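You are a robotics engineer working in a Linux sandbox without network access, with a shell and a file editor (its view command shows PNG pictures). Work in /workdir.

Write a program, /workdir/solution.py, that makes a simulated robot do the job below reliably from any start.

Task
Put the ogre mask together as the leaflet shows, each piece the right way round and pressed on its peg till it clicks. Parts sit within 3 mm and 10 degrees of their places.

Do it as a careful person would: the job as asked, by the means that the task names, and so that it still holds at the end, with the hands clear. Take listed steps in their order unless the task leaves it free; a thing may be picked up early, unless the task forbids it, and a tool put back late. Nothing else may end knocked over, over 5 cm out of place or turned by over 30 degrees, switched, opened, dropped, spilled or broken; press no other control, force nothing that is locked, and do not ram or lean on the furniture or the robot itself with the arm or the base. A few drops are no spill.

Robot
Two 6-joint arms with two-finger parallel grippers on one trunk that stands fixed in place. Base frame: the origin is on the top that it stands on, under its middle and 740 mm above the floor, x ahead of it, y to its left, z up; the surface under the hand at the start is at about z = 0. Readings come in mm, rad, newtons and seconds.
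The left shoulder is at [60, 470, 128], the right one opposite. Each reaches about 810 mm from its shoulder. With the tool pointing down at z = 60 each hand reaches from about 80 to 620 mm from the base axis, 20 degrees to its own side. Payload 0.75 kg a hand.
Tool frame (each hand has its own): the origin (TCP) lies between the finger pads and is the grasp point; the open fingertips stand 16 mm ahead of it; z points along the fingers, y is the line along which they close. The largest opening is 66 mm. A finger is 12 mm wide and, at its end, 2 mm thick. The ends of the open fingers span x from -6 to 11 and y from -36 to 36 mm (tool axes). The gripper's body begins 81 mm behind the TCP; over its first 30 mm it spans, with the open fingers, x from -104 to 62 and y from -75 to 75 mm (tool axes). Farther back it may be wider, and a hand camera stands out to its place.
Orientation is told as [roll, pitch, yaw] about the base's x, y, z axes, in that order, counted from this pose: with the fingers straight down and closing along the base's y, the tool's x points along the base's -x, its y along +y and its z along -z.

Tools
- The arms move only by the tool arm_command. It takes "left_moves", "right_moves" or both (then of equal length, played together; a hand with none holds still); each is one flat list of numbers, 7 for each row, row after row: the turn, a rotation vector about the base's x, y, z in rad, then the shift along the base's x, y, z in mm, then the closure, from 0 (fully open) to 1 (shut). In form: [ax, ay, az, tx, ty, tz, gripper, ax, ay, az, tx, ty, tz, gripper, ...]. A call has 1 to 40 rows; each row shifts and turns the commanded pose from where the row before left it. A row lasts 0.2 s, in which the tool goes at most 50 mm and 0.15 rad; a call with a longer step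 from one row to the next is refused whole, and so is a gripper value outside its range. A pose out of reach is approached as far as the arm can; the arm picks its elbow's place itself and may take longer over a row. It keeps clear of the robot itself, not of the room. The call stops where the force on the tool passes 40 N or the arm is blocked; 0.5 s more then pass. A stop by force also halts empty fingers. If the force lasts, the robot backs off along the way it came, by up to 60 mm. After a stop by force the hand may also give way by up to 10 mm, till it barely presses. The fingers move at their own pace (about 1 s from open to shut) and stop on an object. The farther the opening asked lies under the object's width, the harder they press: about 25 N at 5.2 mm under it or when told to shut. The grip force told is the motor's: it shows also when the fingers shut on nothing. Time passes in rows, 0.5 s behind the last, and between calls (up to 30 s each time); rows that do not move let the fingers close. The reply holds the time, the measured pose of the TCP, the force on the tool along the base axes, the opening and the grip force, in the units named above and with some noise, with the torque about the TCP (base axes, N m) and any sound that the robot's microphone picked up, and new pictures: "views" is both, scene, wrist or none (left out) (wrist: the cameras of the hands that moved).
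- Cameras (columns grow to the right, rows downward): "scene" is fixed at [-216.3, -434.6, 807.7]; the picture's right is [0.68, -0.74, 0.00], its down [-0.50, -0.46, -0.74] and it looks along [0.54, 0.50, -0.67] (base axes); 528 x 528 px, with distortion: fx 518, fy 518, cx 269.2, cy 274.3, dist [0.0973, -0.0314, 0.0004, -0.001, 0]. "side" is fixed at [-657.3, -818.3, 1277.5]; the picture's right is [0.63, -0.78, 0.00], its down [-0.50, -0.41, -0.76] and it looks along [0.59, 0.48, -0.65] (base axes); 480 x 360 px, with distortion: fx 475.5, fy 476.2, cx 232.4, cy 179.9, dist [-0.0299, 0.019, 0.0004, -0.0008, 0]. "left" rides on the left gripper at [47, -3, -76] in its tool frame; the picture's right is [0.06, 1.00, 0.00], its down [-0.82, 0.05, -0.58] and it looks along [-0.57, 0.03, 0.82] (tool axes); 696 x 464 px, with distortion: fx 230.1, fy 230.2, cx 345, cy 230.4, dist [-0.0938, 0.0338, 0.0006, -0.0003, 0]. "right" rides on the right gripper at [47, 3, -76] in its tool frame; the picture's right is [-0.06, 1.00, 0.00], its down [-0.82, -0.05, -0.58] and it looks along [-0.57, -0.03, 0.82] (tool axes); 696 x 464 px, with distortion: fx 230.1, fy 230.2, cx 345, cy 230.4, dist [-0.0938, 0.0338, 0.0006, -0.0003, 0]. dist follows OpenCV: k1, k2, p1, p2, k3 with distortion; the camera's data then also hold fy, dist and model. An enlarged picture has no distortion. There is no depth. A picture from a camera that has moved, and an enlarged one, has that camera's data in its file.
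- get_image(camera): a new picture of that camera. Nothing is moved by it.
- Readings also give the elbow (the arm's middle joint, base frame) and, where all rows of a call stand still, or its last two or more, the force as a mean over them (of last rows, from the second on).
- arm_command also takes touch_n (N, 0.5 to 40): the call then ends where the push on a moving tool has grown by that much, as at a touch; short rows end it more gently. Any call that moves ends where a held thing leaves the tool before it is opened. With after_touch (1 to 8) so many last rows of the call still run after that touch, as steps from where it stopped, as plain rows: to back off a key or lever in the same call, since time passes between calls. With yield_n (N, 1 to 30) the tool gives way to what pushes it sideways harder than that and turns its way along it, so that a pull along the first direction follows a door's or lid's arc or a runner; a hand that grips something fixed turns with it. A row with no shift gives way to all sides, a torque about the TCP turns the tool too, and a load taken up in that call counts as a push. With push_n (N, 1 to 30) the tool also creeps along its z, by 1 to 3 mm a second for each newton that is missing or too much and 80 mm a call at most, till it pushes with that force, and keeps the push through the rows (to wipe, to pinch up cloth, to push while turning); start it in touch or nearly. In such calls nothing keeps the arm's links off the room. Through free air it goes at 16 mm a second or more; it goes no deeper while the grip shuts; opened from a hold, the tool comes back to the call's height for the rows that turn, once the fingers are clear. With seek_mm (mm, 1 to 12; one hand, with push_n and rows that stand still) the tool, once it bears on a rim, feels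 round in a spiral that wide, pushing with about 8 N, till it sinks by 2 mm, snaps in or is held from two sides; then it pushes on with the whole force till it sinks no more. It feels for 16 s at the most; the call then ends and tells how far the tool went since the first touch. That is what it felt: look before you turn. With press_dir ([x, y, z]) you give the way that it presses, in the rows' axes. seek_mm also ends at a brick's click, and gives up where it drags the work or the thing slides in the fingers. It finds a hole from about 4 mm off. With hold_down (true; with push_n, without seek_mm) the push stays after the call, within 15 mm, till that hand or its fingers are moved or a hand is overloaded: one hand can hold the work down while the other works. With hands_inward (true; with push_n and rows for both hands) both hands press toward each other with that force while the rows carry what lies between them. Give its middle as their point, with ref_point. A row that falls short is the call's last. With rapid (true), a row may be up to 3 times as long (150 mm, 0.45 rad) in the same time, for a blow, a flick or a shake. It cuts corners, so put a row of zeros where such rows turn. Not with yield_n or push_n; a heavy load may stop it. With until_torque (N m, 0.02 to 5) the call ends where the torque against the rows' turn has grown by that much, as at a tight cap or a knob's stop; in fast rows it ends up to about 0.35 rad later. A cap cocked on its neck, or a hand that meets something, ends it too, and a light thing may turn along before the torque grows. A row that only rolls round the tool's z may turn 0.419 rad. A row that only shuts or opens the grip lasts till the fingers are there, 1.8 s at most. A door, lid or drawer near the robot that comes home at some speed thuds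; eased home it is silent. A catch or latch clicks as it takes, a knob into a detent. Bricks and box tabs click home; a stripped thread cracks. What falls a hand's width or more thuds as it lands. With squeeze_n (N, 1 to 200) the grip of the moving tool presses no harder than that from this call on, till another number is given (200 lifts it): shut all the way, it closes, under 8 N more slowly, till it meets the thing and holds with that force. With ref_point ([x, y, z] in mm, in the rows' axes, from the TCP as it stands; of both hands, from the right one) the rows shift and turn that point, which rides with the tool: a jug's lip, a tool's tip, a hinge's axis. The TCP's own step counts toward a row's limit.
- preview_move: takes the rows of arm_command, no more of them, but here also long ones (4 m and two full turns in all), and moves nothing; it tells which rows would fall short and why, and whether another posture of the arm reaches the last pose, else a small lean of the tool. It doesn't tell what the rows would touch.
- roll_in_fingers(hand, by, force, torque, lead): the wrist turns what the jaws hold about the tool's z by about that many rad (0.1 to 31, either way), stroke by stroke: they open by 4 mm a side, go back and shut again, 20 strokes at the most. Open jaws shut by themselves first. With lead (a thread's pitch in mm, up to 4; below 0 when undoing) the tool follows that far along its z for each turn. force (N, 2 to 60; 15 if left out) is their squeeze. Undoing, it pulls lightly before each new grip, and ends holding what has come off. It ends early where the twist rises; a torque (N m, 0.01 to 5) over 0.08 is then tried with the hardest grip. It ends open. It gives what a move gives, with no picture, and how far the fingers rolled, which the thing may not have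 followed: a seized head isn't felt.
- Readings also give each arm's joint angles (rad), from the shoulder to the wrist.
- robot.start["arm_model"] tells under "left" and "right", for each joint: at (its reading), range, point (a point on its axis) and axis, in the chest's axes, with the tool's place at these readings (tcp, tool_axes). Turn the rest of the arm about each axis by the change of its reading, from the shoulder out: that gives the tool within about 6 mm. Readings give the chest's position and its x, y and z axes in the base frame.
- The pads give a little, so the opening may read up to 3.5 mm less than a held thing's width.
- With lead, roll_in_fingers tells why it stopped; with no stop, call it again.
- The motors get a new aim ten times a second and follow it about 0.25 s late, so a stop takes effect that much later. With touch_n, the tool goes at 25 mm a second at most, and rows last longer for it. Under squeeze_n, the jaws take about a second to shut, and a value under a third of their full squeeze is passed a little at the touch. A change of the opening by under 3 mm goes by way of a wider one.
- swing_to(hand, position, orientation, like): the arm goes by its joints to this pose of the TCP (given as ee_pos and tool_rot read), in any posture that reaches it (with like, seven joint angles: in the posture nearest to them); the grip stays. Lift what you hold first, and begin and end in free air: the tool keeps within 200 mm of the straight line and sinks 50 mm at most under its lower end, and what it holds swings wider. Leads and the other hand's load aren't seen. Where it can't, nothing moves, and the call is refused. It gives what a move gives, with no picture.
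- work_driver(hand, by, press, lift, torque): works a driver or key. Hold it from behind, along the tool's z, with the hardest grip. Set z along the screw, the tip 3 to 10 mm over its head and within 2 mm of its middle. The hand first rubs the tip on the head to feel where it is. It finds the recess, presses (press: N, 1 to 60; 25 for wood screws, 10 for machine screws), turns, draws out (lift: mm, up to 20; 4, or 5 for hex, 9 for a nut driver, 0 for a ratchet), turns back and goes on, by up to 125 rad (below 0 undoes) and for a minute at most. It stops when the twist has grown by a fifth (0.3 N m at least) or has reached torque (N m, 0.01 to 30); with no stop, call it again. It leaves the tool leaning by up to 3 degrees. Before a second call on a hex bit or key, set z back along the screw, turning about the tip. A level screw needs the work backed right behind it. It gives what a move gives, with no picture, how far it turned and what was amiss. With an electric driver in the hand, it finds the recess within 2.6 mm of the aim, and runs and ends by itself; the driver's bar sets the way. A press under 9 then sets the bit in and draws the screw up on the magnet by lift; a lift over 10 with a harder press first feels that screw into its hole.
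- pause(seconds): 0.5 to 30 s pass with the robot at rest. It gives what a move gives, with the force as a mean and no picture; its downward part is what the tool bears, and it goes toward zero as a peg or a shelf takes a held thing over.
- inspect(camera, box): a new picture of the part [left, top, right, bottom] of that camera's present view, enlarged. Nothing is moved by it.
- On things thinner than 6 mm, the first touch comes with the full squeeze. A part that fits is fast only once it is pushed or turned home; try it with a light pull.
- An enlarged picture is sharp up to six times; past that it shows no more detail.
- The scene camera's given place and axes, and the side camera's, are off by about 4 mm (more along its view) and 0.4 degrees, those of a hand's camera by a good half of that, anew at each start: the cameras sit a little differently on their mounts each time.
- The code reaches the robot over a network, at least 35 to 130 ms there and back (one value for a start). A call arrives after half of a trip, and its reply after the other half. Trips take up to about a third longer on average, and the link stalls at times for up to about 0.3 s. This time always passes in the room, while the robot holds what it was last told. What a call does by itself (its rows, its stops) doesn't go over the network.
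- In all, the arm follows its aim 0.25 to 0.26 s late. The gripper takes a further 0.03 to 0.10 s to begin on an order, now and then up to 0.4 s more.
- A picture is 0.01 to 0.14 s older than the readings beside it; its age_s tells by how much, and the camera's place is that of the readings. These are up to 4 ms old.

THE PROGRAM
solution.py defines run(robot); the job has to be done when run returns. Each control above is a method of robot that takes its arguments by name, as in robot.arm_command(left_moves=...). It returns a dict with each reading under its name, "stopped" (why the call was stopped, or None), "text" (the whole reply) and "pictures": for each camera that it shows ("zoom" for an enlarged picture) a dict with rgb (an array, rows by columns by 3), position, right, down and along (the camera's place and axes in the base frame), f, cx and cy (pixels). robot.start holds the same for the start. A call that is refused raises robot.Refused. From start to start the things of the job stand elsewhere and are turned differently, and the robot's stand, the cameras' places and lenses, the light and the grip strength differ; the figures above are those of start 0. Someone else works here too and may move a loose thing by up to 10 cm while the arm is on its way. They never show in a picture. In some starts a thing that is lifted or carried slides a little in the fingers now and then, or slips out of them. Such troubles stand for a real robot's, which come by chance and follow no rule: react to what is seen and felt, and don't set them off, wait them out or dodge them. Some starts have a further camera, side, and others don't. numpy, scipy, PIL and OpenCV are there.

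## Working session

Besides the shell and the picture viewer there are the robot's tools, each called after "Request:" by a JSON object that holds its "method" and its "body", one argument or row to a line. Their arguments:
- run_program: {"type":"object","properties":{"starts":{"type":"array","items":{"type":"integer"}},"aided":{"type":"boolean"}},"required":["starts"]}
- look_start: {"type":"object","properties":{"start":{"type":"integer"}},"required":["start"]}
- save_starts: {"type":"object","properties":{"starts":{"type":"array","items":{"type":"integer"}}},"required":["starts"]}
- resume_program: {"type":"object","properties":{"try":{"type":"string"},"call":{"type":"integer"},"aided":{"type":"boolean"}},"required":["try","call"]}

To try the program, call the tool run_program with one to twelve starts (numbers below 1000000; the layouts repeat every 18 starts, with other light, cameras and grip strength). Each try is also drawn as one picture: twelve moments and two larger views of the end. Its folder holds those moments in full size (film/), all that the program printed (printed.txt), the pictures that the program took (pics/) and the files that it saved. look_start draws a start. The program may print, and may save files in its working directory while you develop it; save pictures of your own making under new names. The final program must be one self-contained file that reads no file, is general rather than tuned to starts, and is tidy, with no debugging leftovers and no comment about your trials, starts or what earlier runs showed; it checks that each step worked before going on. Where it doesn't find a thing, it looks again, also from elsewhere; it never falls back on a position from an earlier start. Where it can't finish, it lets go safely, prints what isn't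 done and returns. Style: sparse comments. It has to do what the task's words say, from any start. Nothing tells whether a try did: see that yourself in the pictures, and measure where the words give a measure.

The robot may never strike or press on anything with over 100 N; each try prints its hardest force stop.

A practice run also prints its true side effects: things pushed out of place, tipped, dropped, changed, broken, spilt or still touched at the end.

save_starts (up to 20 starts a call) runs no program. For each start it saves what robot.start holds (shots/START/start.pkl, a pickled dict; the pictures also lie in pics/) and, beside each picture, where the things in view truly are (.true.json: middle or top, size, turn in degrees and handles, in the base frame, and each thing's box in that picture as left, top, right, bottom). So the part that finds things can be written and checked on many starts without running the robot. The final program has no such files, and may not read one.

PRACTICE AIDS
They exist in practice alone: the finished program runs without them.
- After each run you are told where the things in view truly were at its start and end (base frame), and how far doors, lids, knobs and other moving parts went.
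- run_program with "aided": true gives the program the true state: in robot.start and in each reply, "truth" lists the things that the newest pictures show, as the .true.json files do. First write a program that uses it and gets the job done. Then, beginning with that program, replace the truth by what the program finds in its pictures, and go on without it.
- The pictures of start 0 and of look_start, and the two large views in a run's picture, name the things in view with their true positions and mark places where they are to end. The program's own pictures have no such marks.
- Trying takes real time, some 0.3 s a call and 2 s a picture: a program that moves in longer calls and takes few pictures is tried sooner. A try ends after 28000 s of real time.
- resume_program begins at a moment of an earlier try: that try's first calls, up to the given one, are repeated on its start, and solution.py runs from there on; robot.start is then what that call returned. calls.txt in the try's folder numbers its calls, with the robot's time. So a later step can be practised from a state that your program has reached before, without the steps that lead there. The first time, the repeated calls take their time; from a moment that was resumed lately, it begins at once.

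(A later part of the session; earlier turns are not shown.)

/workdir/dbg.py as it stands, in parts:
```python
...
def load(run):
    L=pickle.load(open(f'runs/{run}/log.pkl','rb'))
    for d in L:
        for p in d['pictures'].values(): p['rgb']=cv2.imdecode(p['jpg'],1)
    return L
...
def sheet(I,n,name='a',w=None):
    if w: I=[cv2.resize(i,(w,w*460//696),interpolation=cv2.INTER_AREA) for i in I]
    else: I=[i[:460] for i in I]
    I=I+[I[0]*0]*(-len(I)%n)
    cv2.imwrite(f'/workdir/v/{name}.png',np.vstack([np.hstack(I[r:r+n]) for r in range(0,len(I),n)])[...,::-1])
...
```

```bash
cd /workdir; cat src/a_head.py src/b_models.py src/c_parts.py
```

```text
"""Puts the ogre mask together in the leaflet's order.

The arm's readings are off by some millimetres and degrees, so every grasp and every
fit is steered by the hand cameras: drawn models of the mask and of each piece are
fitted to the pictures. Lengths are in mm; poses are 4 x 4 matrices.
"""
import cv2
import numpy as np
from scipy.linalg import block_diag
from scipy.spatial.transform import Rotation


def pose(shift=(0, 0, 0), turn=(0, 0, 0)):
    m = np.eye(4)
    m[:3, :3] = cv2.Rodrigues(np.array(turn, float))[0]
    m[:3, 3] = shift
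    return m


def flat(x, y, z, yaw=0.0):
    return pose((x, y, z), (0, 0, yaw))


def inv(m):
    return np.linalg.inv(m)


def carry(m, points):
    return np.asarray(points, float) @ m[:3, :3].T + m[:3, 3]


def turn_of(m):
    return Rotation.from_matrix(m[:3, :3]).as_rotvec()


def twist(m):
    return np.r_[m[:3, 3], turn_of(m)]


def gap(a, b):
    """The shift and turn, about the fixed axes, that lead from one pose to another."""
    return np.r_[b[:3, 3] - a[:3, 3], turn_of(b @ inv(a))]


def yaw_of(m):
    return np.arctan2(m[1, 0] - m[0, 1], m[0, 0] + m[1, 1])


def tilt_of(m):
    return np.arccos(np.clip(m[2, 2], -1, 1))


def wrap(angle):
    return (angle + np.pi) % (2 * np.pi) - np.pi


def norm(v):
    return np.linalg.norm(v, axis=-1)


def unit(v):
    return v / np.maximum(norm(v), 1e-9)[..., None]


# ---------------------------------------------------------------- models

WOOD, PALE, RED, BLACK = (160, 135, 90), (205, 175, 120), (190, 55, 45), (50, 44, 40)
GOLD, WHITE, GREEN, BLUE = (205, 150, 45), (225, 215, 190), (55, 100, 48), (42, 68, 130)
ORANGE, PINK, BROWN = (225, 90, 48), (235, 135, 140), (70, 46, 34)


def path(*numbers):
    return np.array(numbers, float).reshape(-1, 2)


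def whole(half):
    """The closed outline of which this is the right half, from the top down."""
    return np.vstack([half, half[-2:0:-1] * (-1, 1)])


def oval(x, y, a, b=None, n=32):
    t = (np.arange(n) + 0.5) * 2 * np.pi / n
    return np.c_[x + a * np.sin(t), y + (b or a) * np.cos(t)]


def oblong(x, y, a, b):
    return path(a, b, a, -b, -a, -b, -a, b) + (x, y)


def spiral(x, y, start, outer, inner, sweep):
    t = np.linspace(0, 1, 60)
    angle, radius = np.radians(start + sweep * t), outer + (inner - outer) * t
    return np.c_[x + radius * np.cos(angle), y + radius * np.sin(angle)]


def leaf(x0, y0, x1, y1, width):
    along = np.array([x1 - x0, y1 - y0])
    half = whole(path(0, 1, 0.72, 0.64, 1, 0.44, 0.93, 0.27, 0, 0))
    return (x0, y0) + half[:, 1:] * along + half[:, :1] * width * unit(along[::-1] * (1, -1))


def resample(line, step, closed):
    """Points at even steps along a line, with their left-hand normals."""
    line = np.vstack([line, line[:1]]) if closed else line
    run = np.r_[0, np.cumsum(norm(np.diff(line, axis=0)))]
    count = max(2, int(round(run[-1] / step)))
    at = lambda s: np.c_[np.interp(s, run, line[:, 0]), np.interp(s, run, line[:, 1])]
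    s = (np.arange(count) + 0.5) * run[-1] / count
    return at(s), unit(at(s + 0.2) - at(s - 0.2))[:, ::-1] * (-1, 1)


def lookup(image, uv):
    """Bilinear values of an image at points (..., 2); 0 outside it."""
    grid = uv.reshape(-1, uv.shape[-2], 2).astype(np.float32)
    values = cv2.remap(image, grid, None, cv2.INTER_LINEAR)
    return values.reshape(uv.shape[:-1] + image.shape[2:])


def fill(image, uv, colour, line=cv2.LINE_8):
    cv2.fillPoly(image, [np.round(np.clip(uv, -1e5, 1e5) * 16).astype(np.int32)], colour, line, 4)


class Model:
    """An upright body with a rounded, painted top. Marks are (colour, line, width),
    filled where the width is 0, and are painted on both sides of the y axis."""
    SCALE = 8

    def __init__(self, colour, outline, wall, top, rounding, marks=(), ridge=None):
        self.colour, self.outline, self.marks = colour, outline, marks
        self.wall, self.top, self.rounding, self.ridge = wall, top, rounding, ridge
        self.radius = norm(outline).max()
        self.rim, self.outward = resample(outline, 1.2, True)
        self.span = int(self.radius) + 10
        size = 2 * self.span * self.SCALE + 1
        inside = np.zeros((size, size), np.uint8)
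        fill(inside, self.texel(outline), 1)
        self.depth = np.maximum(cv2.distanceTransform(inside, cv2.DIST_L2, 5) - 1, 0) / self.SCALE
        texture = np.full((size, size, 3), colour, np.uint8)
        edges = []
        for paint, line, width in marks:
            for side in (1, -1) if abs(line[:, 0].min() + line[:, 0].max()) > 0.1 else (1,):
                uv = self.texel(line * (side, 1))
                if width:
                    cv2.polylines(texture, [np.round(uv * 16).astype(np.int32)], False, paint,
                                  max(1, round(width * self.SCALE) - 1), cv2.LINE_AA, 4)
                else:
                    fill(texture, uv, paint)
                edges.append(np.hstack(resample(line * (side, 1), 1.5, not width)))
        self.edges = np.vstack(edges) if edges else np.zeros((0, 4))
        self.texture = texture
        self.blurred = {}

    def texel(self, xy):
        return (xy + self.span) * self.SCALE

    def height(self, xy):
        top = self.top if self.ridge is None else np.interp(xy[..., 1], *self.ridge.T)
        inset = np.minimum(lookup(self.depth, self.texel(xy)) / self.rounding, 1)
        return self.wall + (top - self.wall) * np.sqrt(1 - (1 - inset) ** 2)

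    def surface(self, xy):
        return np.concatenate([xy, self.height(xy)[..., None]], -1)

    def paint(self, xy, blur):
        if blur not in self.blurred:
            self.blurred[blur] = cv2.GaussianBlur(self.texture, (0, 0), blur * self.SCALE)
        return lookup(self.blurred[blur], self.texel(xy)).astype(np.float32)

    def rings(self):
        """The body as level rings of points, from its foot up."""
        insets = self.rounding * np.array([0, 0.03, 0.08, 0.15, 0.25, 0.4, 0.6, 0.85])
        xy = self.rim - insets[:, None, None] * self.outward
        stray = lookup(self.depth, self.texel(xy)) < 0.4 * insets[:, None] - 0.1
        upper = self.surface(np.where(stray[..., None], self.rim, xy))
        return np.concatenate([[np.c_[self.rim, np.zeros(len(self.rim))]], upper])


class Mask(Model):
    """The blank. Its origin is the foot of the nose's peg; y runs to the forehead."""

    def __init__(self, outline, ear, skin, marks):
        grounds = [(RED, ear, 0), (BLACK, outline, 0)]
        super().__init__(WOOD, outline, 0, 0, 1, grounds + [(RED, skin, 0)] + marks)
        rounded = lookup(self.depth, self.texel(self.edges[None, :, :2]))[0] < 5
        on_ear = (abs(self.edges[:, 0]) > 78) & (abs(self.edges[:, 0]) < 103) & (abs(self.edges[:, 1] - 8) < 8)
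        self.edges = self.edges[~rounded | on_ear]

    def height(self, xy):
        return np.where(abs(xy[..., 0]) > 76, EAR_LEVEL, 0.0)


FACE_Z, EAR_LEVEL, PEG_HEIGHT = 30.0, -15.6, 8.0
FLAT_PEGS = [(0, 0, 0), (0, 87.9, 0), (0, -38, 0), (0, -72.1, 0), (36, 57, 0), (89.8, 8, EAR_LEVEL)]
EYE_PEG = (34.1, 26, 0)
JEWEL_PEG = (0, 4.2, 15)

MASK = Mask(
    whole(path(0, 109, 40, 106, 55, 101, 67, 88, 74, 50, 75, 10, 72, -30, 62, -65, 46, -89, 24, -104, 0, -107)),
    path(89, 50, 103, 44, 109, 28, 109, -8, 103, -25, 89, -31, 75, -25, 71, 10, 75, 44),
    whole(path(0, 72.2, 30.4, 71.8, 46.5, 67.9, 58, 59.9, 65.9, 46.6, 68.4, 29, 75.4, 19.1, 72.4, -29.2, 62.9, -38.1,
               56.7, -54.6, 48.2, -68.4, 36.1, -81.3, 22.7, -88.6, 0, -90.5)),
    [(PALE, oblong(x, y, 11.2, 6.15), 0) for x, y, _ in FLAT_PEGS]
    + [(PALE, oval(*EYE_PEG[:2], 10), 0), (GOLD, oval(0, 62.05, 3.6), 0),
       (BLACK, spiral(46, -8.15, 114, 12.47, 1.53, 601), 0.9),
       (BLACK, path(7.9, 51.9, 4.5, 45.6, 3.2, 41.4, 2.1, 36.1), 0.9),
       (BLACK, path(22.6, 7.7, 27.9, 6, 33.5, 5.3, 39.7, 6.5, 52, 11.9), 0.9)]
    + [(PALE, spiral(x, y, a, 4.55, 0.5, 610), 0.7) for x, y, a in [
        (59.9, 67.85, -156), (66.9, 49.9, -123), (56.85, -62.7, 17), (46.8, -76.9, 170), (36, -87.9, -101),
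        (21.9, -96, 180), (7.95, -97.9, 101)]])
# Each piece has its origin under its socket and lies as on the mask.
PIECES = {
    'nose': Model(ORANGE, whole(path(0, 29.3, 5.5, 29.2, 8, 26.6, 9.7, 21, 10.1, 13.6, 11.6, 7.4, 14.6, 2.8, 18, -0.3,
                                     20.5, -4.4, 21.5, -9.5, 20.3, -14.2, 17, -18.3, 11, -21.5, 5, -22.5, 0, -22.6)),
                  15, 30, 12,
                  [(BLACK, spiral(12, -9.6, 62, 6.6, 0.4, 660), 0.8),
                   (BLACK, path(-6, 14.8, 0, 16.9, 6, 14.8), 0.6), (BLACK, path(-6, 9.9, 0, 11.9, 6, 9.9), 0.6)],
                  ridge=path(-14, 30, -8, 30, 30, 19)),
    'eye': Model(WHITE, oval(0, 0, 15, n=48), 11, 19, 15, [(GOLD, oval(0, 0, 7.55), 0), (BLACK, oval(0, 0, 4.95), 0)]),
    'diadem': Model(GOLD, whole(path(0, 33.4, 8, 26.5, 16, 20, 19.5, 17.6, 24, 16.4, 29, 17.1, 33, 17, 37, 14.5, 41, 11,
                                     45, 9.2, 50, 8.8, 53.5, 5.5, 56, 0, 57, -6, 56.6, -10, 54.5, -11.7, 0, -11.7)),
                    12, 15, 3,
                    [(RED, leaf(0, 13.8, 0, 27.6, 3.4), 0), (RED, leaf(16.2, -3.7, 19.5, 12.7, 4.1), 0),
                     (GREEN, leaf(27.7, -3.6, 32.2, 10.5, 3.7), 0), (RED, leaf(38.8, -3.6, 44.5, 8, 3.2), 0),
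                     (BLACK, path(-53, -6.2, 53, -6.2), 0.45)]),
    'eyebrow': Model(BLACK, whole(path(0, 9.4, 7, 8.9, 14, 6.8, 20, 3.2, 24, -1.5, 25.4, -6, 24.6, -8.8, 22.5, -9.5,
                                       18, -8.6, 10, -6.8, 0, -6)),
                     11.5, 15, 4,
                     [(WHITE, path(2.9 + 3.05 * i, 4.75 - 0.62 * i, 1.05 + 3.05 * i, -4 - 0.36 * i), 0.4)
                      for i in range(7)]),
    'mouth': Model(PINK, whole(path(0, 11.5, 12, 11.4, 20, 11.8, 27, 13.5, 31, 14.6, 34, 13.8, 36.3, 10, 36.5, 5.5,
                                    34.5, -0.5, 30.5, -6.5, 25, -11.3, 19, -14, 12, -14.8, 0, -14.8)),
                   11.5, 15, 4,
                   [(BLACK, whole(path(0, 3.7, 3.5, 6.3, 25, 6.6, 31.2, 13.6, 30.2, 4, 27.6, -4.2, 25.4, -7.3, 21.4, -7.4,
                                       20, -6, 17, -7.4, 4, -7.6, 0, -6)), 0),
                    (WHITE, path(30.5, 12, 29.5, 4, 27, -4, 25, -6.6, 21.8, -6.7, 21, -4.5, 23.5, 1, 27.5, 7), 0)]
                   + [(WHITE, oval(x, 0, 3, 5.5, 8), 0) for x in (3.2, 9.5, 15.7)]),
    'moustache': Model(BROWN, whole(path(0, 7.8, 8, 8.4, 18, 8, 28, 6.2, 36, 4.4, 42, 5, 46, 8.3, 49.5, 11.8, 52, 12.4,
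                                         53.8, 9, 53.8, 4.5, 51.2, -0.8, 46.2, -6, 40.2, -9.8, 32, -11.9, 23, -12.3,
                                         13, -11.3, 6, -9.8, 0, -9.4)),
                       11.5, 15, 4,
                       [(GOLD, path(2, 6.6, 12, 5.9, 24, 3.7, 33, 1.6, 38, 1.4, 43, 2.8, 47, 5.3, 50.3, 7.6), 0.55),
                        (GOLD, path(2, 2.6, 12, 2, 24, 0.4, 33, -0.8, 38, -0.7, 43, 1.3, 47, 4.5), 0.55),
                        (GOLD, path(2, -1.4, 12, -2.2, 24, -3.5, 32, -3.8, 38, -2.8, 43, 0), 0.55),
                        (GOLD, path(2, -5.4, 12, -6.3, 24, -7, 31, -6.6, 37, -4.8, 43, -1.2, 47, 3.3), 0.55)]),
    'ear ornament': Model(GREEN, whole(path(0, 36, 5, 28.5, 9, 21.5, 11.7, 14.5, 12.8, 7, 12.9, 0, 12.8, -7,
                                            11.7, -14.5, 9, -21.5, 5, -28.5, 0, -36)),
                          16.5, 20, 4,
                          [(GOLD, leaf(0, 9.2, 0, 30.8, 5.4), 0), (GOLD, leaf(0, -9.2, 0, -30.8, 5.4), 0),
                           (GOLD, oval(0, 0, 7.1), 0), (RED, oval(0, 0, 3.6), 0)]),
    'jewel': Model(BLUE, oval(0, 0, 10, n=48), 9, 16, 10),
}
```

```bash
cd /workdir; cat src/d_vision.py
```

```text
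# ---------------------------------------------------------------- vision

class View:
    """One picture; `read` is its camera's pose by the arm's readings."""

    def __init__(self, picture):
        self.rgb = np.asarray(picture['rgb'], np.float32)
        self.f, self.fy = picture['f'], picture.get('fy', picture['f'])
        self.centre = np.array([picture['cx'], picture['cy']])
        self.dist = picture.get('dist', np.zeros(5))
        axes = np.array([picture['right'], picture['down'], picture['along']]).T
        self.read = pose(picture['position'], Rotation.from_matrix(axes).as_rotvec())
        self.size = np.array(self.rgb.shape[1::-1])
        self.blurs = {}

    def blurred(self, pixels):
        level = round(3 * np.log2(max(pixels, 0.4)))
        if level not in self.blurs:
            self.blurs[level] = cv2.GaussianBlur(self.rgb, (0, 0), 2 ** (level / 3))
        return self.blurs[level]

    def pixel(self, points):
        """Where points given in the camera's frame show."""
        xy = np.clip(points[..., :2] / np.maximum(points[..., 2:], 1e-3), -3, 3)
        x, y = xy[..., 0], xy[..., 1]
        r2 = x * x + y * y
        k1, k2, p1, p2 = self.dist[:4]
        gain = 1 + k1 * r2 + k2 * r2 * r2
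        u = x * gain + 2 * p1 * x * y + p2 * (r2 + 2 * x * x)
        v = y * gain + p1 * (r2 + 2 * y * y) + 2 * p2 * x * y
        return np.stack([u * self.f, v * self.fy], -1) + self.centre

    def shows(self, uv, margin=1):
        return ((uv >= margin) & (uv <= self.size - 1 - margin)).all(-1)

    def blank(self):
        return np.zeros(self.rgb.shape[:2], np.uint8)

    def cover(self, image, points):
        """Marks the convex hull of points given in the camera's frame."""
        points = points[points[:, 2] > 5]
        if len(points) > 2:
            fill(image, cv2.convexHull(self.pixel(points).astype(np.float32))[:, 0], 255)

    def cover_piece(self, image, model, place):
        rings = self.pixel(carry(place, model.rings()))
        for ring in [rings[0] + (rings[1] - rings[0]) * t for t in np.linspace(0, 1, 8)] + list(rings[2:]):
            fill(image, ring, 255)

    def rectify(self, plane, xs, ys):
        """The picture on a grid of a plane whose pose in the camera's frame is given."""
        x, y = np.meshgrid(xs, ys)
        uv = self.pixel(carry(plane, np.dstack([x, y, 0 * x])))
        return lookup(self.rgb, uv), uv


def silhouette(model, view, place):
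    """The points of a body that bound its image, and the ways outward from them."""
    rings = model.rings()
    eye = inv(place)[:3, 3]
    tangent = np.c_[model.outward[:, ::-1] * (-1, 1), np.zeros(len(model.rim))]
    outward = unit(np.cross(tangent, eye - rings[1]))
    points = rings[np.argmax((rings * outward).sum(-1), 0), np.arange(len(model.rim))]
    body = view.blank()
    view.cover_piece(body, model, place)
    free = lookup(body, view.pixel(carry(place, points + 1.0 * outward))[None])[0] < 128
    return points[free], outward[free]


def scan(view, place, lines, hidden, step):
    """The picture's colours along lines of the model, and which lines are in full view."""
    seen = carry(place, lines)
    uv = view.pixel(seen)
    core = uv[:, lines.shape[1] // 2 - 4:lines.shape[1] // 2 + 5]
    clear = view.shows(core).all(1) & (lookup(hidden, core).max(1) == 0)
    blur = 0.6 * step * view.f / max(np.median(seen[..., 2]), 20)
    return lookup(view.blurred(blur), np.clip(uv, 0, view.size - 1)), clear


def peak(score, curve, quality):
    """Where along each line the score is best, refined on `curve`, and the quality there."""
    reach = score.shape[1] // 2
    best = (score * (1 - 0.3 * np.linspace(-1, 1, 2 * reach + 1) ** 2)).argmax(1)
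    rows, inner = np.arange(len(score)), np.clip(best, 1, 2 * reach - 1)
    a, b, c = (curve[rows, inner + i] for i in (-1, 0, 1))
    shift = inner - reach + np.clip(0.5 * (a - c) / np.minimum(a - 2 * b + c, -1e-6), -1, 1)
    return shift, np.where(best == inner, np.clip(quality[rows, best], 0, 1), 0)


def find_marks(model, view, place, hidden, step, reach):
    """Looks for the painted edges along their normals. Gives the model's points, their
    normals, how far along these they were seen, and how well they matched."""
    offsets = np.arange(-5 - reach, 6 + reach)[:, None] * step
    xy = model.edges[:, None, :2] + offsets[reach:-reach] * model.edges[:, None, 2:]
    wanted = model.paint(xy, 0.8 * step)
    wanted -= wanted.mean(1, keepdims=True)
    contrast = norm(wanted.reshape(len(wanted), -1))
    core = model.surface(xy)
    normals = (core[:, 7] - core[:, 3]) / (4 * step)
    normals[:, 2] = np.clip(normals[:, 2], -1, 1)
    values, clear = scan(view, place, core[:, 5, None] + offsets * normals[:, None], hidden, step)
    windows = np.lib.stride_tricks.sliding_window_view(values, 11, 1)
    windows = windows - windows.mean(-1, keepdims=True)
    product = np.einsum('nscw,nwc->ns', windows, wanted) / (contrast[:, None] + 1)
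    match = product / np.sqrt((windows ** 2).sum((-1, -2)) + 150)
    shift, quality = peak(product * abs(match), product, (match - 0.45) / 0.3)
    return np.c_[core[:, 5], normals, shift * step, quality][clear & (contrast > 25)]


def find_outline(model, view, place, hidden, step, reach):
    """The same for the silhouette, which is where the body's hue ends."""
    points, outward = silhouette(model, view, place)
    offsets = np.arange(-3 - reach, 4 + reach)[:, None] * step
    values, clear = scan(view, place, points[:, None] + offsets * outward[:, None], hidden, step)
    hue = tone(values, 0.85)
    own = tone(model.colour, 0.85)
    inner = hue[clear, :reach + 2].reshape(-1, 3)
    inner = inner[norm(inner - own) < 0.3]
    if len(inner) > 10:
        own = np.median(inner, 0)
    windows = np.lib.stride_tricks.sliding_window_view(norm(hue - own), 7, 1)
    inside, outside = windows[..., :3] @ (0.25, 0.35, 0.4), windows[..., 4:] @ (0.4, 0.35, 0.25)
    clean = (outside - inside) / (outside + inside + 0.06)
    shift, quality = peak((outside - inside) * abs(clean), outside - inside, (clean - 0.1) / 0.2)
    return np.c_[points, outward, shift * step, quality][clear]


def find_edges(model, view, group, seat, hidden, step, reach):
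    """Edge points in the group's frame, the planes through the camera in which they
    were seen, and their quality."""
    place = group @ seat
    ways = [find_marks] * bool(model.marks) + [find_outline] * (model is not MASK)
    found = np.vstack([way(model, view, place, hidden, step, reach) for way in ways])
    points, normals = found[:, :3], found[:, 3:6]
    seen = carry(place, points + found[:, 6:7] * normals)
    planes = unit(np.cross(seen, np.cross(normals, (0, 0, 1)) @ place[:3, :3].T))
    return np.c_[carry(seat, points), planes, found[:, 7]]


class Fit:
    """A model's pose in the camera's frame (`place`), the share of its visible edges
    that agree with it, and how firmly the picture fixes it (`firmness`, 6 x 6)."""

    def __init__(self, place, share=0.0, count=0, firmness=None):
        self.place, self.share, self.count = place, share, count
        self.firmness = np.zeros((6, 6)) if firmness is None else firmness


def fit_bodies(bodies, view, guess, slack, steps):
    """Refines the pose of a rigid group of (model, its pose in the group, hidden pixels).
    `slack` is how far the guess may be off along and about the group's axes."""
    stiffness = np.diag(1 / np.array(slack, float) ** 2)
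    place = guess
    for step, reach in steps:
        found = np.vstack([find_edges(model, view, place, seat, hidden, step, reach) for model, seat, hidden in bodies])
        if len(found) < 8:
            return Fit(guess)
        points, planes, quality = found[:, :3], found[:, 3:6], found[:, 6]
        for tolerance in np.array([4, 3, 2, 1.5, 1, 1]) * step:
            across = planes @ place[:3, :3]
            error = (carry(place, points) * planes).sum(1)
            slope = np.hstack([across, np.cross(points, across)])
            weight = quality / (1 + (error / tolerance) ** 2) ** 2 / (3 * step) ** 2
            firmness = slope.T @ (slope * weight[:, None])
            pull = slope.T @ (weight * error) + stiffness @ twist(inv(guess) @ place)
            change = -np.linalg.solve(firmness + stiffness, pull)
            place = place @ pose(change[:3], change[3:])
    agree = quality * (abs(error) < 1.5 * step)
    return Fit(place, agree.mean(), agree.sum(), firmness)


def fit_model(model, view, guess, hidden, slack, steps):
    return fit_bodies([(model, np.eye(4), hidden)], view, guess, slack, steps)


class Plan:
    """A picture laid flat on a level plane, in colours scaled to those of the models.
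    `eye` is the camera's pose; `box` is (x0, x1, y0, y1); `cell` is the grid's step."""

    def __init__(self, view, eye, hidden, box, z, cell):
        self.eye, self.z, self.cell = eye, z, cell
        self.corner = np.array([box[0], box[2]], float)
        xs, ys = np.arange(box[0], box[1], cell / 2), np.arange(box[2], box[3], cell / 2)
        rgb, uv = view.rectify(inv(eye) @ flat(-cell / 4, -cell / 4, z), xs, ys)
        size = len(xs) // 2, len(ys) // 2
        shrink = lambda image: cv2.resize(image[:2 * size[1], :2 * size[0]], size, interpolation=cv2.INTER_AREA)
        self.known = shrink((view.shows(uv) & (lookup(hidden, uv) == 0)).astype(np.float32)) > 0.99
        rgb = shrink(rgb) + 1
        ratio = np.log(rgb / wood_colour(view, hidden))
        light = ratio.mean(-1)
        wood = (self.known & (norm(ratio - light[..., None]) < 0.13) & (abs(light) < 0.7)).astype(np.float32)
        spread = lambda image: cv2.GaussianBlur(image, (0, 0), 20 / cell)
        local = np.exp(spread(ratio * wood[..., None]) / (spread(wood) + 0.01)[..., None])
        self.rgb = (np.exp(ratio) / local * WOOD).astype(np.float32)
        self.wood = wood > 0
        self.excess = np.where(self.known[..., None], tone(self.rgb) - tone(WOOD), 0).astype(np.float32)

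    def picture_of(self, model, at, yaw):
        """How a model standing at `at` would differ from the bare table, and its outskirts."""
        n = int((model.radius + 12) / self.cell)
        grid = np.dstack(np.meshgrid(*[np.arange(-n, n + 1.0) * self.cell] * 2))
        lean = (at - self.eye[:2, 3]) / (self.eye[2, 3] - self.z)
        back = flat(0, 0, 0, yaw)[:2, :2]
        image = np.zeros(grid.shape[:2] + (3,), np.float32) + tone(WOOD)
        if model is MASK:
            return tone(MASK.paint(grid @ back, 1.0) + 0.0) - tone(WOOD), norm(grid) < model.radius + 5
        body = np.zeros(grid.shape[:2], bool)
        for z in np.linspace(0, (model.wall + model.top) / 2, 5):
            xy = (grid - lean * (z - self.z)) @ back
            inside = lookup(model.depth, model.texel(xy)) > 0
            image[inside] = tone(0.7 * np.array(model.colour))
            body |= inside
        image[inside] = tone(model.paint(xy, 0.5 * self.cell))[inside]
        outskirts = cv2.distanceTransform(np.uint8(~body), cv2.DIST_L2, 3) * self.cell < 6
        return cv2.GaussianBlur(image, (0, 0), 0.6) - tone(WOOD), outskirts

    def match(self, model, at, reach, yaws):
        """The best (score, x, y, yaw) near `at`; the score is the share of the picture explained."""
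        n = int((model.radius + 12) / self.cell)
        k = int(reach / self.cell)
        centre = np.round((at - self.corner) / self.cell)
        patch = cv2.warpAffine(self.excess, np.c_[np.eye(2), n + k - centre], (2 * (n + k) + 1,) * 2)
        power = (patch ** 2).sum(-1)
        best = (-1.0, *at, 0.0)
        for yaw in yaws:
            image, outskirts = self.picture_of(model, at, yaw)
            image = np.float32(image * outskirts[..., None])
            shared = cv2.matchTemplate(patch, image, cv2.TM_CCORR)
            own = (image ** 2).sum()
            there = cv2.matchTemplate(power, np.float32(outskirts), cv2.TM_CCORR)
            gain = np.clip(shared / own, 0.75, 1.3)
            _, score, _, spot = cv2.minMaxLoc((2 * gain * shared - gain ** 2 * own) / np.maximum(there, 0.3 * own))
            if score > best[0]:
                best = (score, *(self.corner + (centre + spot - k) * self.cell), yaw)
        return best

    def spots(self, model, most):
        """Places where the model's colour stands out from its surroundings."""
        colour = tone(model.colour) - tone(WOOD)
        near = np.exp(-((self.excess - colour) ** 2).sum(-1) / (0.5 * colour @ colour))
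        size = max(5.0, 0.7 * model.depth.max()) / self.cell
        value = cv2.GaussianBlur(near, (0, 0), size) - cv2.GaussianBlur(near, (0, 0), 2.5 * size)
        found = []
        while len(found) < most:
            _, peak, _, spot = cv2.minMaxLoc(value)
            if peak < 0.04:
                break
            found.append(self.corner + np.array(spot) * self.cell)
            cv2.circle(value, spot, int(max(20, 0.6 * model.radius) / self.cell), 0, -1)
        return found


def tone(rgb, discount=0.6):
    """Colour on a scale in which shade counts for less than hue."""
    value = np.log(np.asarray(rgb, np.float32) + 50 * (1.1 - discount))
    return value - discount * value.mean(-1, keepdims=True)


def wood_colour(view, hidden):
    """The table's colour: the commonest tan in the picture."""
    rgb = view.rgb[::4, ::4][hidden[::4, ::4] == 0] + 1
    warmth, tint = np.log(rgb[:, 0] / rgb[:, 2]), np.log(rgb[:, 1] ** 2 / rgb[:, 0] / rgb[:, 2])
    tan = rgb[(warmth > 0.2) & (warmth < 1) & (tint > 0.07) & (tint < 0.5) & (rgb[:, 1] > 55)]
    return np.median(tan, 0) if len(tan) > 50 else np.array(WOOD, float)


def turns_of(name):
    """The angle after which a piece looks the same; 0 for a round one."""
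    return {'eye': 0, 'jewel': 0, 'ear ornament': np.pi}.get(name, 2 * np.pi)


def find_pieces(plan, name, most=4):
    """The (score, x, y, yaw) of likely pieces of one kind, the best first."""
    model, found = PIECES[name], []
    for spot in plan.spots(model, most):
        _, x, y, yaw = plan.match(model, spot, 0.6 * model.radius + 4, np.arange(0, turns_of(name) or 0.1, np.pi / 12))
        yaws = [yaw + d + flip for d in np.linspace(-0.13, 0.13, 5) for flip in (0, np.pi)] if turns_of(name) else [0]
        found.append(plan.match(model, np.array([x, y]), 10, yaws))
    found.sort(reverse=True)
    return [f for i, f in enumerate(found) if all(np.hypot(f[1] - g[1], f[2] - g[2]) > 22 for g in found[:i])]


def finger_cover(view, grip, width):
    """The pixels that the fingers may hide; `grip` is the grip's pose in the camera's frame."""
    hidden = view.blank()
    for side in (1, -1):
        for section in ([(-5.5, 5.5, 0, 2.2), (-9, 9, 50, 36)], [(-12, 30, 42, 90), (-12, 30, 72, 90)]):
            corners = [(x, side * (width / 2 + y), z) for x0, x1, z, thick in section
                       for x in (x0, x1) for y in (-0.3, thick)]
            view.cover(hidden, carry(grip, corners))
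    return hidden
```

```bash
cd /workdir; cat src/e_arm.py src/f_belief.py dev.py dev2.py dbg.py sh.py
```

```text
# ---------------------------------------------------------------- arms

GRIP = pose((2.4, 0, 16), (0, np.pi, 0))
JOINTS = [0, 1, 3, 4, 5, 6]
PLAY = np.array([0.0015, 0.010, 0.0055, 0.0025, 0.0035, 0.0025])


class Chain:
    """An arm's kinematics. Poses are those of the grip: its origin lies between the
    fingertips, its z points up the fingers and they close along its y."""

    def __init__(self, start, side):
        model = start['arm_model'][side]
        chest = pose(start['chest position'])
        self.home = np.array(model['at'])[JOINTS]
        self.limits = np.array(model['range'])[JOINTS]
        self.points = carry(chest, model['point'])[JOINTS]
        self.axes = unit(np.array(model['axis'])[JOINTS])
        axes = Rotation.from_matrix(np.transpose(model['tool_axes']))
        self.rest = chest @ pose(model['tcp'], axes.as_rotvec()) @ GRIP

    def links(self, q):
        """The grip's pose, and a point on each joint's axis with its direction."""
        m, points, axes = np.eye(4), [], []
        for point, axis, angle in zip(self.points, self.axes, q - self.home):
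            points.append(carry(m, point))
            axes.append(m[:3, :3] @ axis)
            step = pose(turn=axis * angle)
            step[:3, 3] = point - step[:3, :3] @ point
            m = m @ step
        return m @ self.rest, np.array(points), np.array(axes)

    def place(self, q):
        return self.links(q)[0]

    def refine(self, q, target, rounds=20):
        """The joint angles near q that give the pose, and whether they do."""
        scale = np.array([1, 1, 1, 200, 200, 200.0])
        for _ in range(rounds):
            place, points, axes = self.links(q)
            error = gap(place, target) * scale
            if norm(error) < 0.01:
                break
            slope = np.hstack([np.cross(axes, place[:3, 3] - points), axes]) * scale
            step = np.linalg.solve(slope @ slope.T + 20 * np.eye(6), slope @ error)
            q = q + step / max(1, abs(step).max() / 0.5)
        return q, norm(error) < 0.3

    def solve(self, target):
        """The joint angles for a pose, elbow up; None if it is out of comfortable reach."""
        wrist = carry(target, (0, 0, 216))
        if norm(wrist - self.points[1]) > 597:
            return None
        q = np.array([self.home[0], 0.1, 1.3, 0, 1.7, 0])
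        bearing = lambda point: np.arctan2(*(point - self.points[0])[1::-1])
        q[0] += self.axes[0, 2] * wrap(bearing(wrist) - bearing(self.points[4]))
        place, _, axes = self.links(q)
        q[5] = wrap(yaw_of(target) - yaw_of(place)) * np.sign(axes[5, 2])
        q, found = self.refine(q, target)
        q[5] = wrap(q[5])
        inside = (q > self.limits[:, 0] + 0.08).all() and (q < self.limits[:, 1] - 0.08).all()
        return q if found and inside else None


def read_grip(reply, side):
    turn = Rotation.from_euler('xyz', reply[side + '_tool_rot']) * Rotation.from_rotvec((0, np.pi, 0))
    return pose(reply[side + '_ee_pos'], turn.as_rotvec()) @ GRIP


class Drive(Chain):
    """Moves an arm by its readings. Friction leaves each joint trailing its command;
    `lead` follows that, so that a joint which turns round is first led across its play."""

    def __init__(self, robot, side):
        super().__init__(robot.start, side)
        self.robot, self.side = robot, side
        self.lead, self.play = np.zeros(6), PLAY.copy()
        self.closure = 0.0
        self.note(robot.start)

    def note(self, reply):
        self.reply = reply
        self.q = self.refine(np.array(reply[self.side + '_joint angles'])[JOINTS], read_grip(reply, self.side), 3)[0]
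        self.width = reply[self.side + '_grip_width']

    def send(self, rows, **options):
        moves = [float(v) for row in rows for v in (*row[3:], *row[:3], self.closure)]
        self.note(self.robot.arm_command(**{self.side + '_moves': moves}, **options))
        return not self.reply['stopped']

    def rows(self, a, b, pace):
        """Rows from one set of angles to another: a straight line, eased at both ends."""
        first, last = self.place(a), self.place(b)
        spin = wrap(yaw_of(last) - yaw_of(first))
        by_joints = (b - a) @ (self.links((a + b) / 2)[2][:, 2])
        spin += 2 * np.pi * round((by_joints - spin) / (2 * np.pi))
        lean = turn_of(inv(flat(0, 0, 0, spin) @ first) @ last)
        shift = last[:3, 3] - first[:3, 3]
        count = int(np.ceil(1.5 * max(norm(shift) / pace, (abs(spin) + norm(lean)) / 0.14, 0.1)))
        t = np.linspace(0, 1, count + 1)
        poses = []
        for s in t * t * (3 - 2 * t):
            m = flat(0, 0, 0, s * spin) @ first @ pose(turn=s * lean)
            m[:3, 3] = first[:3, 3] + s * shift
            poses.append(m @ inv(GRIP))
        return [gap(p, n) for p, n in zip(poses, poses[1:])]

    def drive(self, goal, pace=40, **options):
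        """One move to the given angles; False if it was stopped."""
        before, lead = self.q, self.lead
        end = self.place(goal)
        last = goal - before
        if abs(last).max() > 0.2:
            way = gap(end, self.place(before))
            last = goal - self.refine(goal, pose(0.05 * way[:3]) @ end, 3)[0]
            last[5] = (goal - before)[5]
        wanted = np.where(abs(goal - before) > 0.001, np.sign(last) * self.play, lead)
        rows = self.rows(before + lead, goal + wanted, pace) + [np.zeros(6)]
        free = all(self.send(rows[i:i + 40], **(options if i + 40 >= len(rows) else {}))
                   for i in range(0, len(rows), 40))
        moved = self.q - before
        self.lead = np.where(abs(moved) > 0.002, np.sign(last) * self.play, wanted + goal - self.q)
        self.lead = np.clip(self.lead, -self.play, self.play) if free else np.zeros(6)
        return free


class Belief:
    """A Kalman filter over the arms' errors and the places of the things."""

    def __init__(self):
        self.x, self.cov = np.zeros(0), np.zeros((0, 0))

    def add(self, values, spread):
        self.x = np.r_[self.x, values]
        self.cov = block_diag(self.cov, np.diag(np.square(spread)))
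        return np.arange(len(self.x) - len(values), len(self.x))

    def loosen(self, slots, spread, keep=1.0):
        self.x[slots] *= keep
        self.cov[slots] *= keep
        self.cov[:, slots] *= keep
        self.cov[slots, slots] += np.square(spread)

    def linear(self, function, slots):
        """A function of the state: its value and its slope."""
        value = function(self.x)
        slope = np.zeros((len(value), len(self.x)))
        for slot in slots:
            x = self.x.copy()
            x[slot] += 1e-4
            slope[:, slot] = (function(x) - value) / 1e-4
        return value, slope

    def update(self, misfit, slots, firmness, doubt):
        """Draws `misfit` toward zero. `doubt` limits how firm the measurement can be."""
        eye = np.eye(len(doubt))
        firmness = np.linalg.solve(eye + firmness * np.square(doubt), firmness)
        before = self.x
        for _ in range(2):
            value, slope = self.linear(misfit, slots)
            gain = self.cov @ slope.T @ np.linalg.solve(eye + firmness @ slope @ self.cov @ slope.T, firmness)
            self.x = before - gain @ (value + slope @ (before - self.x))
        self.cov = self.cov - gain @ slope @ self.cov
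        self.cov = (self.cov + self.cov.T) / 2


JOINT_ERROR = np.radians([1, 0.7, 0.7, 3.5, 3.5, 3])
BASE_ERROR = np.array([8.0, 8.0, 2.0])
MOUNT_ERROR = np.array([1.5, 1.5, 1.5, 0.004, 0.004, 0.004])
LOCAL_ERROR = np.array([0.8, 0.8, 0.8, 0.003, 0.003, 0.003])


class Arm(Drive):
    """An arm whose true pose is estimated. Its errors are offsets of the joints and of its
    base, the seat of its camera, and a small rest that changes as it moves."""

    def __init__(self, robot, side, belief):
        self.belief = belief
        self.slots = belief.add(np.zeros(21), np.r_[JOINT_ERROR, BASE_ERROR, MOUNT_ERROR, LOCAL_ERROR])
        self.q = np.zeros(6)
        super().__init__(robot, side)
        self.lens = View(robot.start['pictures'][side])
        self.mount = inv(self.place(self.q)) @ self.lens.read

    def note(self, reply):
        before = self.q
        super().note(reply)
        keep = np.exp(-norm(self.q - before) / 0.6 - 0.01)
        self.belief.loosen(self.slots[15:], LOCAL_ERROR * np.sqrt(1 - keep ** 2), keep)

    def errors(self, x=None):
        return (self.belief.x if x is None else x)[self.slots]

    def grip(self, x=None):
        e = self.errors(x)
        m = self.place(self.q + e[:6])
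        return pose(m[:3, 3] + e[6:9] + e[15:18], e[18:]) @ pose(-m[:3, 3]) @ m

    def camera(self, x=None):
        """The camera's pose in the grip's frame."""
        e = self.errors(x)
        return self.mount @ pose(e[9:12], e[12:15])

    def eye(self, x=None):
        return self.grip(x) @ self.camera(x)

    def angles(self, target):
        """The readings at which the grip would truly be at a pose, or None."""
        e = self.errors()
        q = self.solve(pose(target[:3, 3] - e[6:9] - e[15:18], -e[18:]) @ pose(-target[:3, 3]) @ target)
        return None if q is None else q - e[:6]

    def go(self, target, pace=40, **options):
        q = self.angles(target)
        return q is not None and self.drive(q, pace, **options)

    def picture(self, points=None, margin=0):
        """A picture, enlarged to these points of the room if some are given."""
        if points is None:
            return View(self.robot.get_image(camera=self.side)['pictures'][self.side])
        seen = carry(inv(self.eye()), points)
        uv = np.clip(self.lens.pixel(seen), 0, self.lens.size)
        low, high = uv.min(0), uv.max(0)
        half = (high - low) / 2 + margin * self.lens.f / max(seen[:, 2].mean(), 30)
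        half = self.lens.size / 2 * np.clip((2 * half / self.lens.size).max(), 1 / 6, 1)
        centre = np.clip((low + high) / 2, half, self.lens.size - half)
        box = [int(v) for v in np.r_[centre - half, centre + half]]
        return View(self.robot.inspect(camera=self.side, box=box)['pictures']['zoom'])

    def fingers(self, view):
        return finger_cover(view, inv(self.camera()), self.width)


class Thing:
    """Something that lies level, at a place that the belief holds."""

    def __init__(self, belief, model, x, y, yaw, z=0.0):
        self.belief, self.model, self.z = belief, model, z
        self.slots = belief.add([x, y, yaw], [40, 40, 0.3])

    def place(self, x=None):
        x, y, yaw = (self.belief.x if x is None else x)[self.slots]
        return flat(x, y, self.z, yaw)

    def corners(self):
        low, high = self.model.outline.min(0), self.model.outline.max(0)
        return carry(self.place(), [(x, y, z) for x in (low[0], high[0]) for y in (low[1], high[1])
                                    for z in (0, self.model.top)])

    def learn(self, arm, fit, doubt):
        misfit = lambda x: twist(inv(arm.eye(x) @ fit.place) @ self.place(x))
        self.belief.update(misfit, np.r_[arm.slots, self.slots], fit.firmness, doubt)


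import pickle, time
class Logged:
    def __init__(s, robot):
        s.r = robot; s.start = robot.start; s.Refused = robot.Refused; s.log = []; s.tag = ''; s.keep('start', {}, robot.start)
    def keep(s, name, kw, r):
        d = {k: v for k, v in r.items() if k != 'pictures'}
        d['pictures'] = {c: {**{a: b for a, b in p.items() if a != 'rgb'}, 'jpg': cv2.imencode('.jpg', p['rgb'], [1, 95, cv2.IMWRITE_JPEG_SAMPLING_FACTOR, cv2.IMWRITE_JPEG_SAMPLING_FACTOR_444])[1]} for c, p in r.get('pictures', {}).items()}
        d['tag'] = s.tag; d['call'] = name; d['kw'] = kw; s.log.append(d); return r
    def __getattr__(s, name):
        return lambda **kw: s.keep(name, kw, getattr(s.r, name)(**kw))
    def save(s): pickle.dump(s.log, open('log.pkl', 'wb'))
np.set_printoptions(precision=2, suppress=True, linewidth=200)
NM = {'carved nose': 'nose', 'round eye': 'eye', 'gilt diadem': 'diadem', 'fanged mouth': 'mouth', 'brow jewel': 'jewel', 'ogre mask': 'mask'}

PEGS=[np.array(p)*(s,1,1) for p in FLAT_PEGS+[EYE_PEG] for s in (1,-1)]
def hid(v,place,h):
    h=h.copy()
    for p in PEGS:
        o=oval(0,0,5.2,n=12) if abs(p[0])==EYE_PEG[0] else oblong(0,0,7.1,3.5)
        v.cover(h,carry(place,np.vstack([np.c_[o,0*o[:,0]],np.c_[o*.8,0*o[:,0]+8]])+p))
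    return h
def overlay(view,model,place,im=None,col=(0,255,255)):
    im=np.clip(view.rgb,0,255).astype(np.uint8).copy() if im is None else im
    P=[model.surface(model.edges[None,:,:2])[0]] if len(model.edges) else []
    if model is not MASK: P.append(silhouette(model,view,place)[0])
    for u in view.pixel(carry(place,np.vstack(P))):
        if view.shows(u): cv2.circle(im,tuple(np.round(u*16).astype(int)),14,col,-1,cv2.LINE_AA,4)
    return im
def show(m): return f'{m[:3,3]} {np.degrees(turn_of(m))}'
def run(robot):
    robot = Logged(robot)
    try: main(robot)
    finally: robot.save()
N=[0]
def save(im): N[0]+=1; cv2.imwrite(f'o{N[0]:02d}.jpg', im[...,::-1])
def see_mask(a, mask, v, h, first=False):
    g = inv(a.eye()) @ mask.place()
    if first:
        M = mask.place(); pl = Plan(v, a.eye(), h, (M[0,3]-220,M[0,3]+220,M[1,3]-220,M[1,3]+220), 30, 3.0)
        s,x,y,w = pl.match(MASK, M[:2,3], 70, yaw_of(M)+np.radians(np.arange(-14,15,2))); g = inv(a.eye()) @ flat(x,y,30,w)
        g = fit_model(MASK, v, g, h, [20,20,20,.1,.1,.1], [(2.5,6),(2,5),(1.2,5),(.8,4)]).place
    f = fit_model(MASK, v, g, hid(v, g, h), [8,8,8,.05,.05,.05], [(1,5),(.7,4),(.5,3),(.4,3)])
    if f.share > .5: mask.learn(a, f, [.3,.3,.5,.002,.002,.001])
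    else: print('mask', f.share)
    return f
def true_things(robot):
    tr = robot.start['truth']; tr = tr['things'] if isinstance(tr, dict) else tr; out = []
    for t in tr:
        n = NM.get(t['name'], t['name'])
        if n == 'mask': out.append((n, flat(*t['centre'][:2], 30, np.radians(t['yaw']))))
        elif n in PIECES:
            m = PIECES[n]; c = (m.outline.max(0) + m.outline.min(0)) / 2; out.append((n, flat(*t['centre'][:2], 0, np.radians(t['yaw'])) @ flat(-c[0], -c[1], 0)))
    return out
from vis import *
import pickle
def load(run):
    L=pickle.load(open(f'runs/{run}/log.pkl','rb'))
    for d in L:
        for p in d['pictures'].values(): p['rgb']=cv2.imdecode(p['jpg'],1)
    return L
def overlay(view,model,place,im=None,col=(0,255,255)):
    im=np.clip(view.rgb,0,255).astype(np.uint8).copy() if im is None else im
    P=[model.surface(model.edges[None,:,:2])[0]] if len(model.edges) else []
    if model is not MASK: P.append(silhouette(model,view,place)[0])
    for u in view.pixel(carry(place,np.vstack(P))):
        if view.shows(u): cv2.circle(im,tuple(np.round(u*16).astype(int)),18,col,-1,cv2.LINE_AA,4)
    return im
def sheet(I,n,name='a',w=None):
    if w: I=[cv2.resize(i,(w,w*460//696),interpolation=cv2.INTER_AREA) for i in I]
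    else: I=[i[:460] for i in I]
    I=I+[I[0]*0]*(-len(I)%n)
    cv2.imwrite(f'/workdir/v/{name}.png',np.vstack([np.hstack(I[r:r+n]) for r in range(0,len(I),n)])[...,::-1])
np.set_printoptions(precision=2,suppress=True,linewidth=170)
import json,glob
NM = {'carved nose': 'nose', 'round eye': 'eye', 'gilt diadem': 'diadem', 'fanged mouth': 'mouth', 'brow jewel': 'jewel', 'ogre mask': 'mask'}
def truth(i):
    tr={(NM.get(t['name'],t['name']),*t['centre'][:2],t.get('yaw')) for f in glob.glob(f'/workdir/shots/{i%18}/pics/*.true.json') for t in json.load(open(f))['things'] if 'centre' in t}
    out=[]
    for n,x,y,a in sorted(tr,key=lambda t:t[:3]):
        if n=='mask': out.append((n,flat(x,y,30,np.radians(a))))
        elif n in PIECES:
            m=PIECES[n]; c=(m.outline.max(0)+m.outline.min(0))/2; out.append((n,flat(x,y,0,np.radians(a))@flat(-c[0],-c[1],0)))
    return out
PEGS=[np.array(p)*(s,1,1) for p in FLAT_PEGS+[EYE_PEG] for s in (1,-1)]
def hid(v,place,h=None):
    h=v.blank() if h is None else h.copy()
    for p in PEGS:
        o=oval(0,0,5.2,n=12) if abs(p[0])==EYE_PEG[0] else oblong(0,0,7.1,3.5)
        v.cover(h,carry(place,np.vstack([np.c_[o,0*o[:,0]],np.c_[o*.8,0*o[:,0]+8]])+p))
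    return h
import sys,glob,cv2,numpy as np
run=sys.argv[1]; F=sorted(glob.glob(f'/workdir/runs/{run}/o*.jpg'))
if len(sys.argv)>2: F=[f for i in sys.argv[2].split(',') for f in (F[int(i.split('-')[0])-1:int(i.split('-')[-1])])]
n=int(sys.argv[3]) if len(sys.argv)>3 else 4; w=min(696,1900//n)
I=[]
for f in F:
    im=cv2.resize(cv2.imread(f),(w,w*460//696),interpolation=cv2.INTER_AREA); cv2.putText(im,f.split('/')[-1][1:-4],(4,16),0,.55,(255,255,255),2); I.append(im)
I+=[I[0]*0]*(-len(I)%n)
cv2.imwrite('/workdir/v/a.png',np.vstack([np.hstack(I[r:r+n]) for r in range(0,len(I),n)]))
```

```bash
cd /workdir; cat runs/012_start10/printed.txt; cat > x1.py <<'E'
from dbg import *
L=load('012_start10')
I=[]
for d in L:
    if d['tag'].startswith('under') or d['tag'].startswith('held'):
        for c,p in d['pictures'].items():
            if c=='zoom' and ('nose' in d['tag'] or 'eye' == d['tag'][-3:]): I.append(p['rgb']); print(d['tag'],p['rgb'].shape)
sheet([cv2.resize(i,(696,464)) for i in I],3,w=630)
E
python3 x1.py
```

```text
mask 0.9753586425384821
mask 0.9543514412722578
mask 0.9799430825258555
mask 0.9124543693182441
nose [0.86 0.59 0.59] 51.3
eye [0.65 1.   1.   0.76 0.74 0.76 0.67 0.8  0.77 1.   1.  ] 28.8
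diadem [0.66 0.85 0.92 0.76 0.75 0.78 0.77 0.75 0.76 0.87] 0.0
eyebrow [0.81 0.99 0.99 0.99 0.98 0.82 0.76 0.74 0.7  0.71 0.86 0.9 ] 0.1
mouth [0.53 0.78 0.76 0.75 0.75 0.87 0.87 0.94 0.89 0.89 0.89] 0.0
moustache [0.88 0.77 0.78 0.77 0.76 0.77 0.76 0.71] 0.0
ear ornament [-1.  0.  0.  0.  0.  0.] 0.0
jewel [0.86 0.87 0.88 0.85 0.88 0.87 0.9  1.   1.   1.   1.   1.  ] 0.1
held nose (460, 696, 3)
under nose (460, 696, 3)
under nose (460, 696, 3)
held eye (460, 696, 3)
under eye (460, 696, 3)
under eye (460, 696, 3)
```

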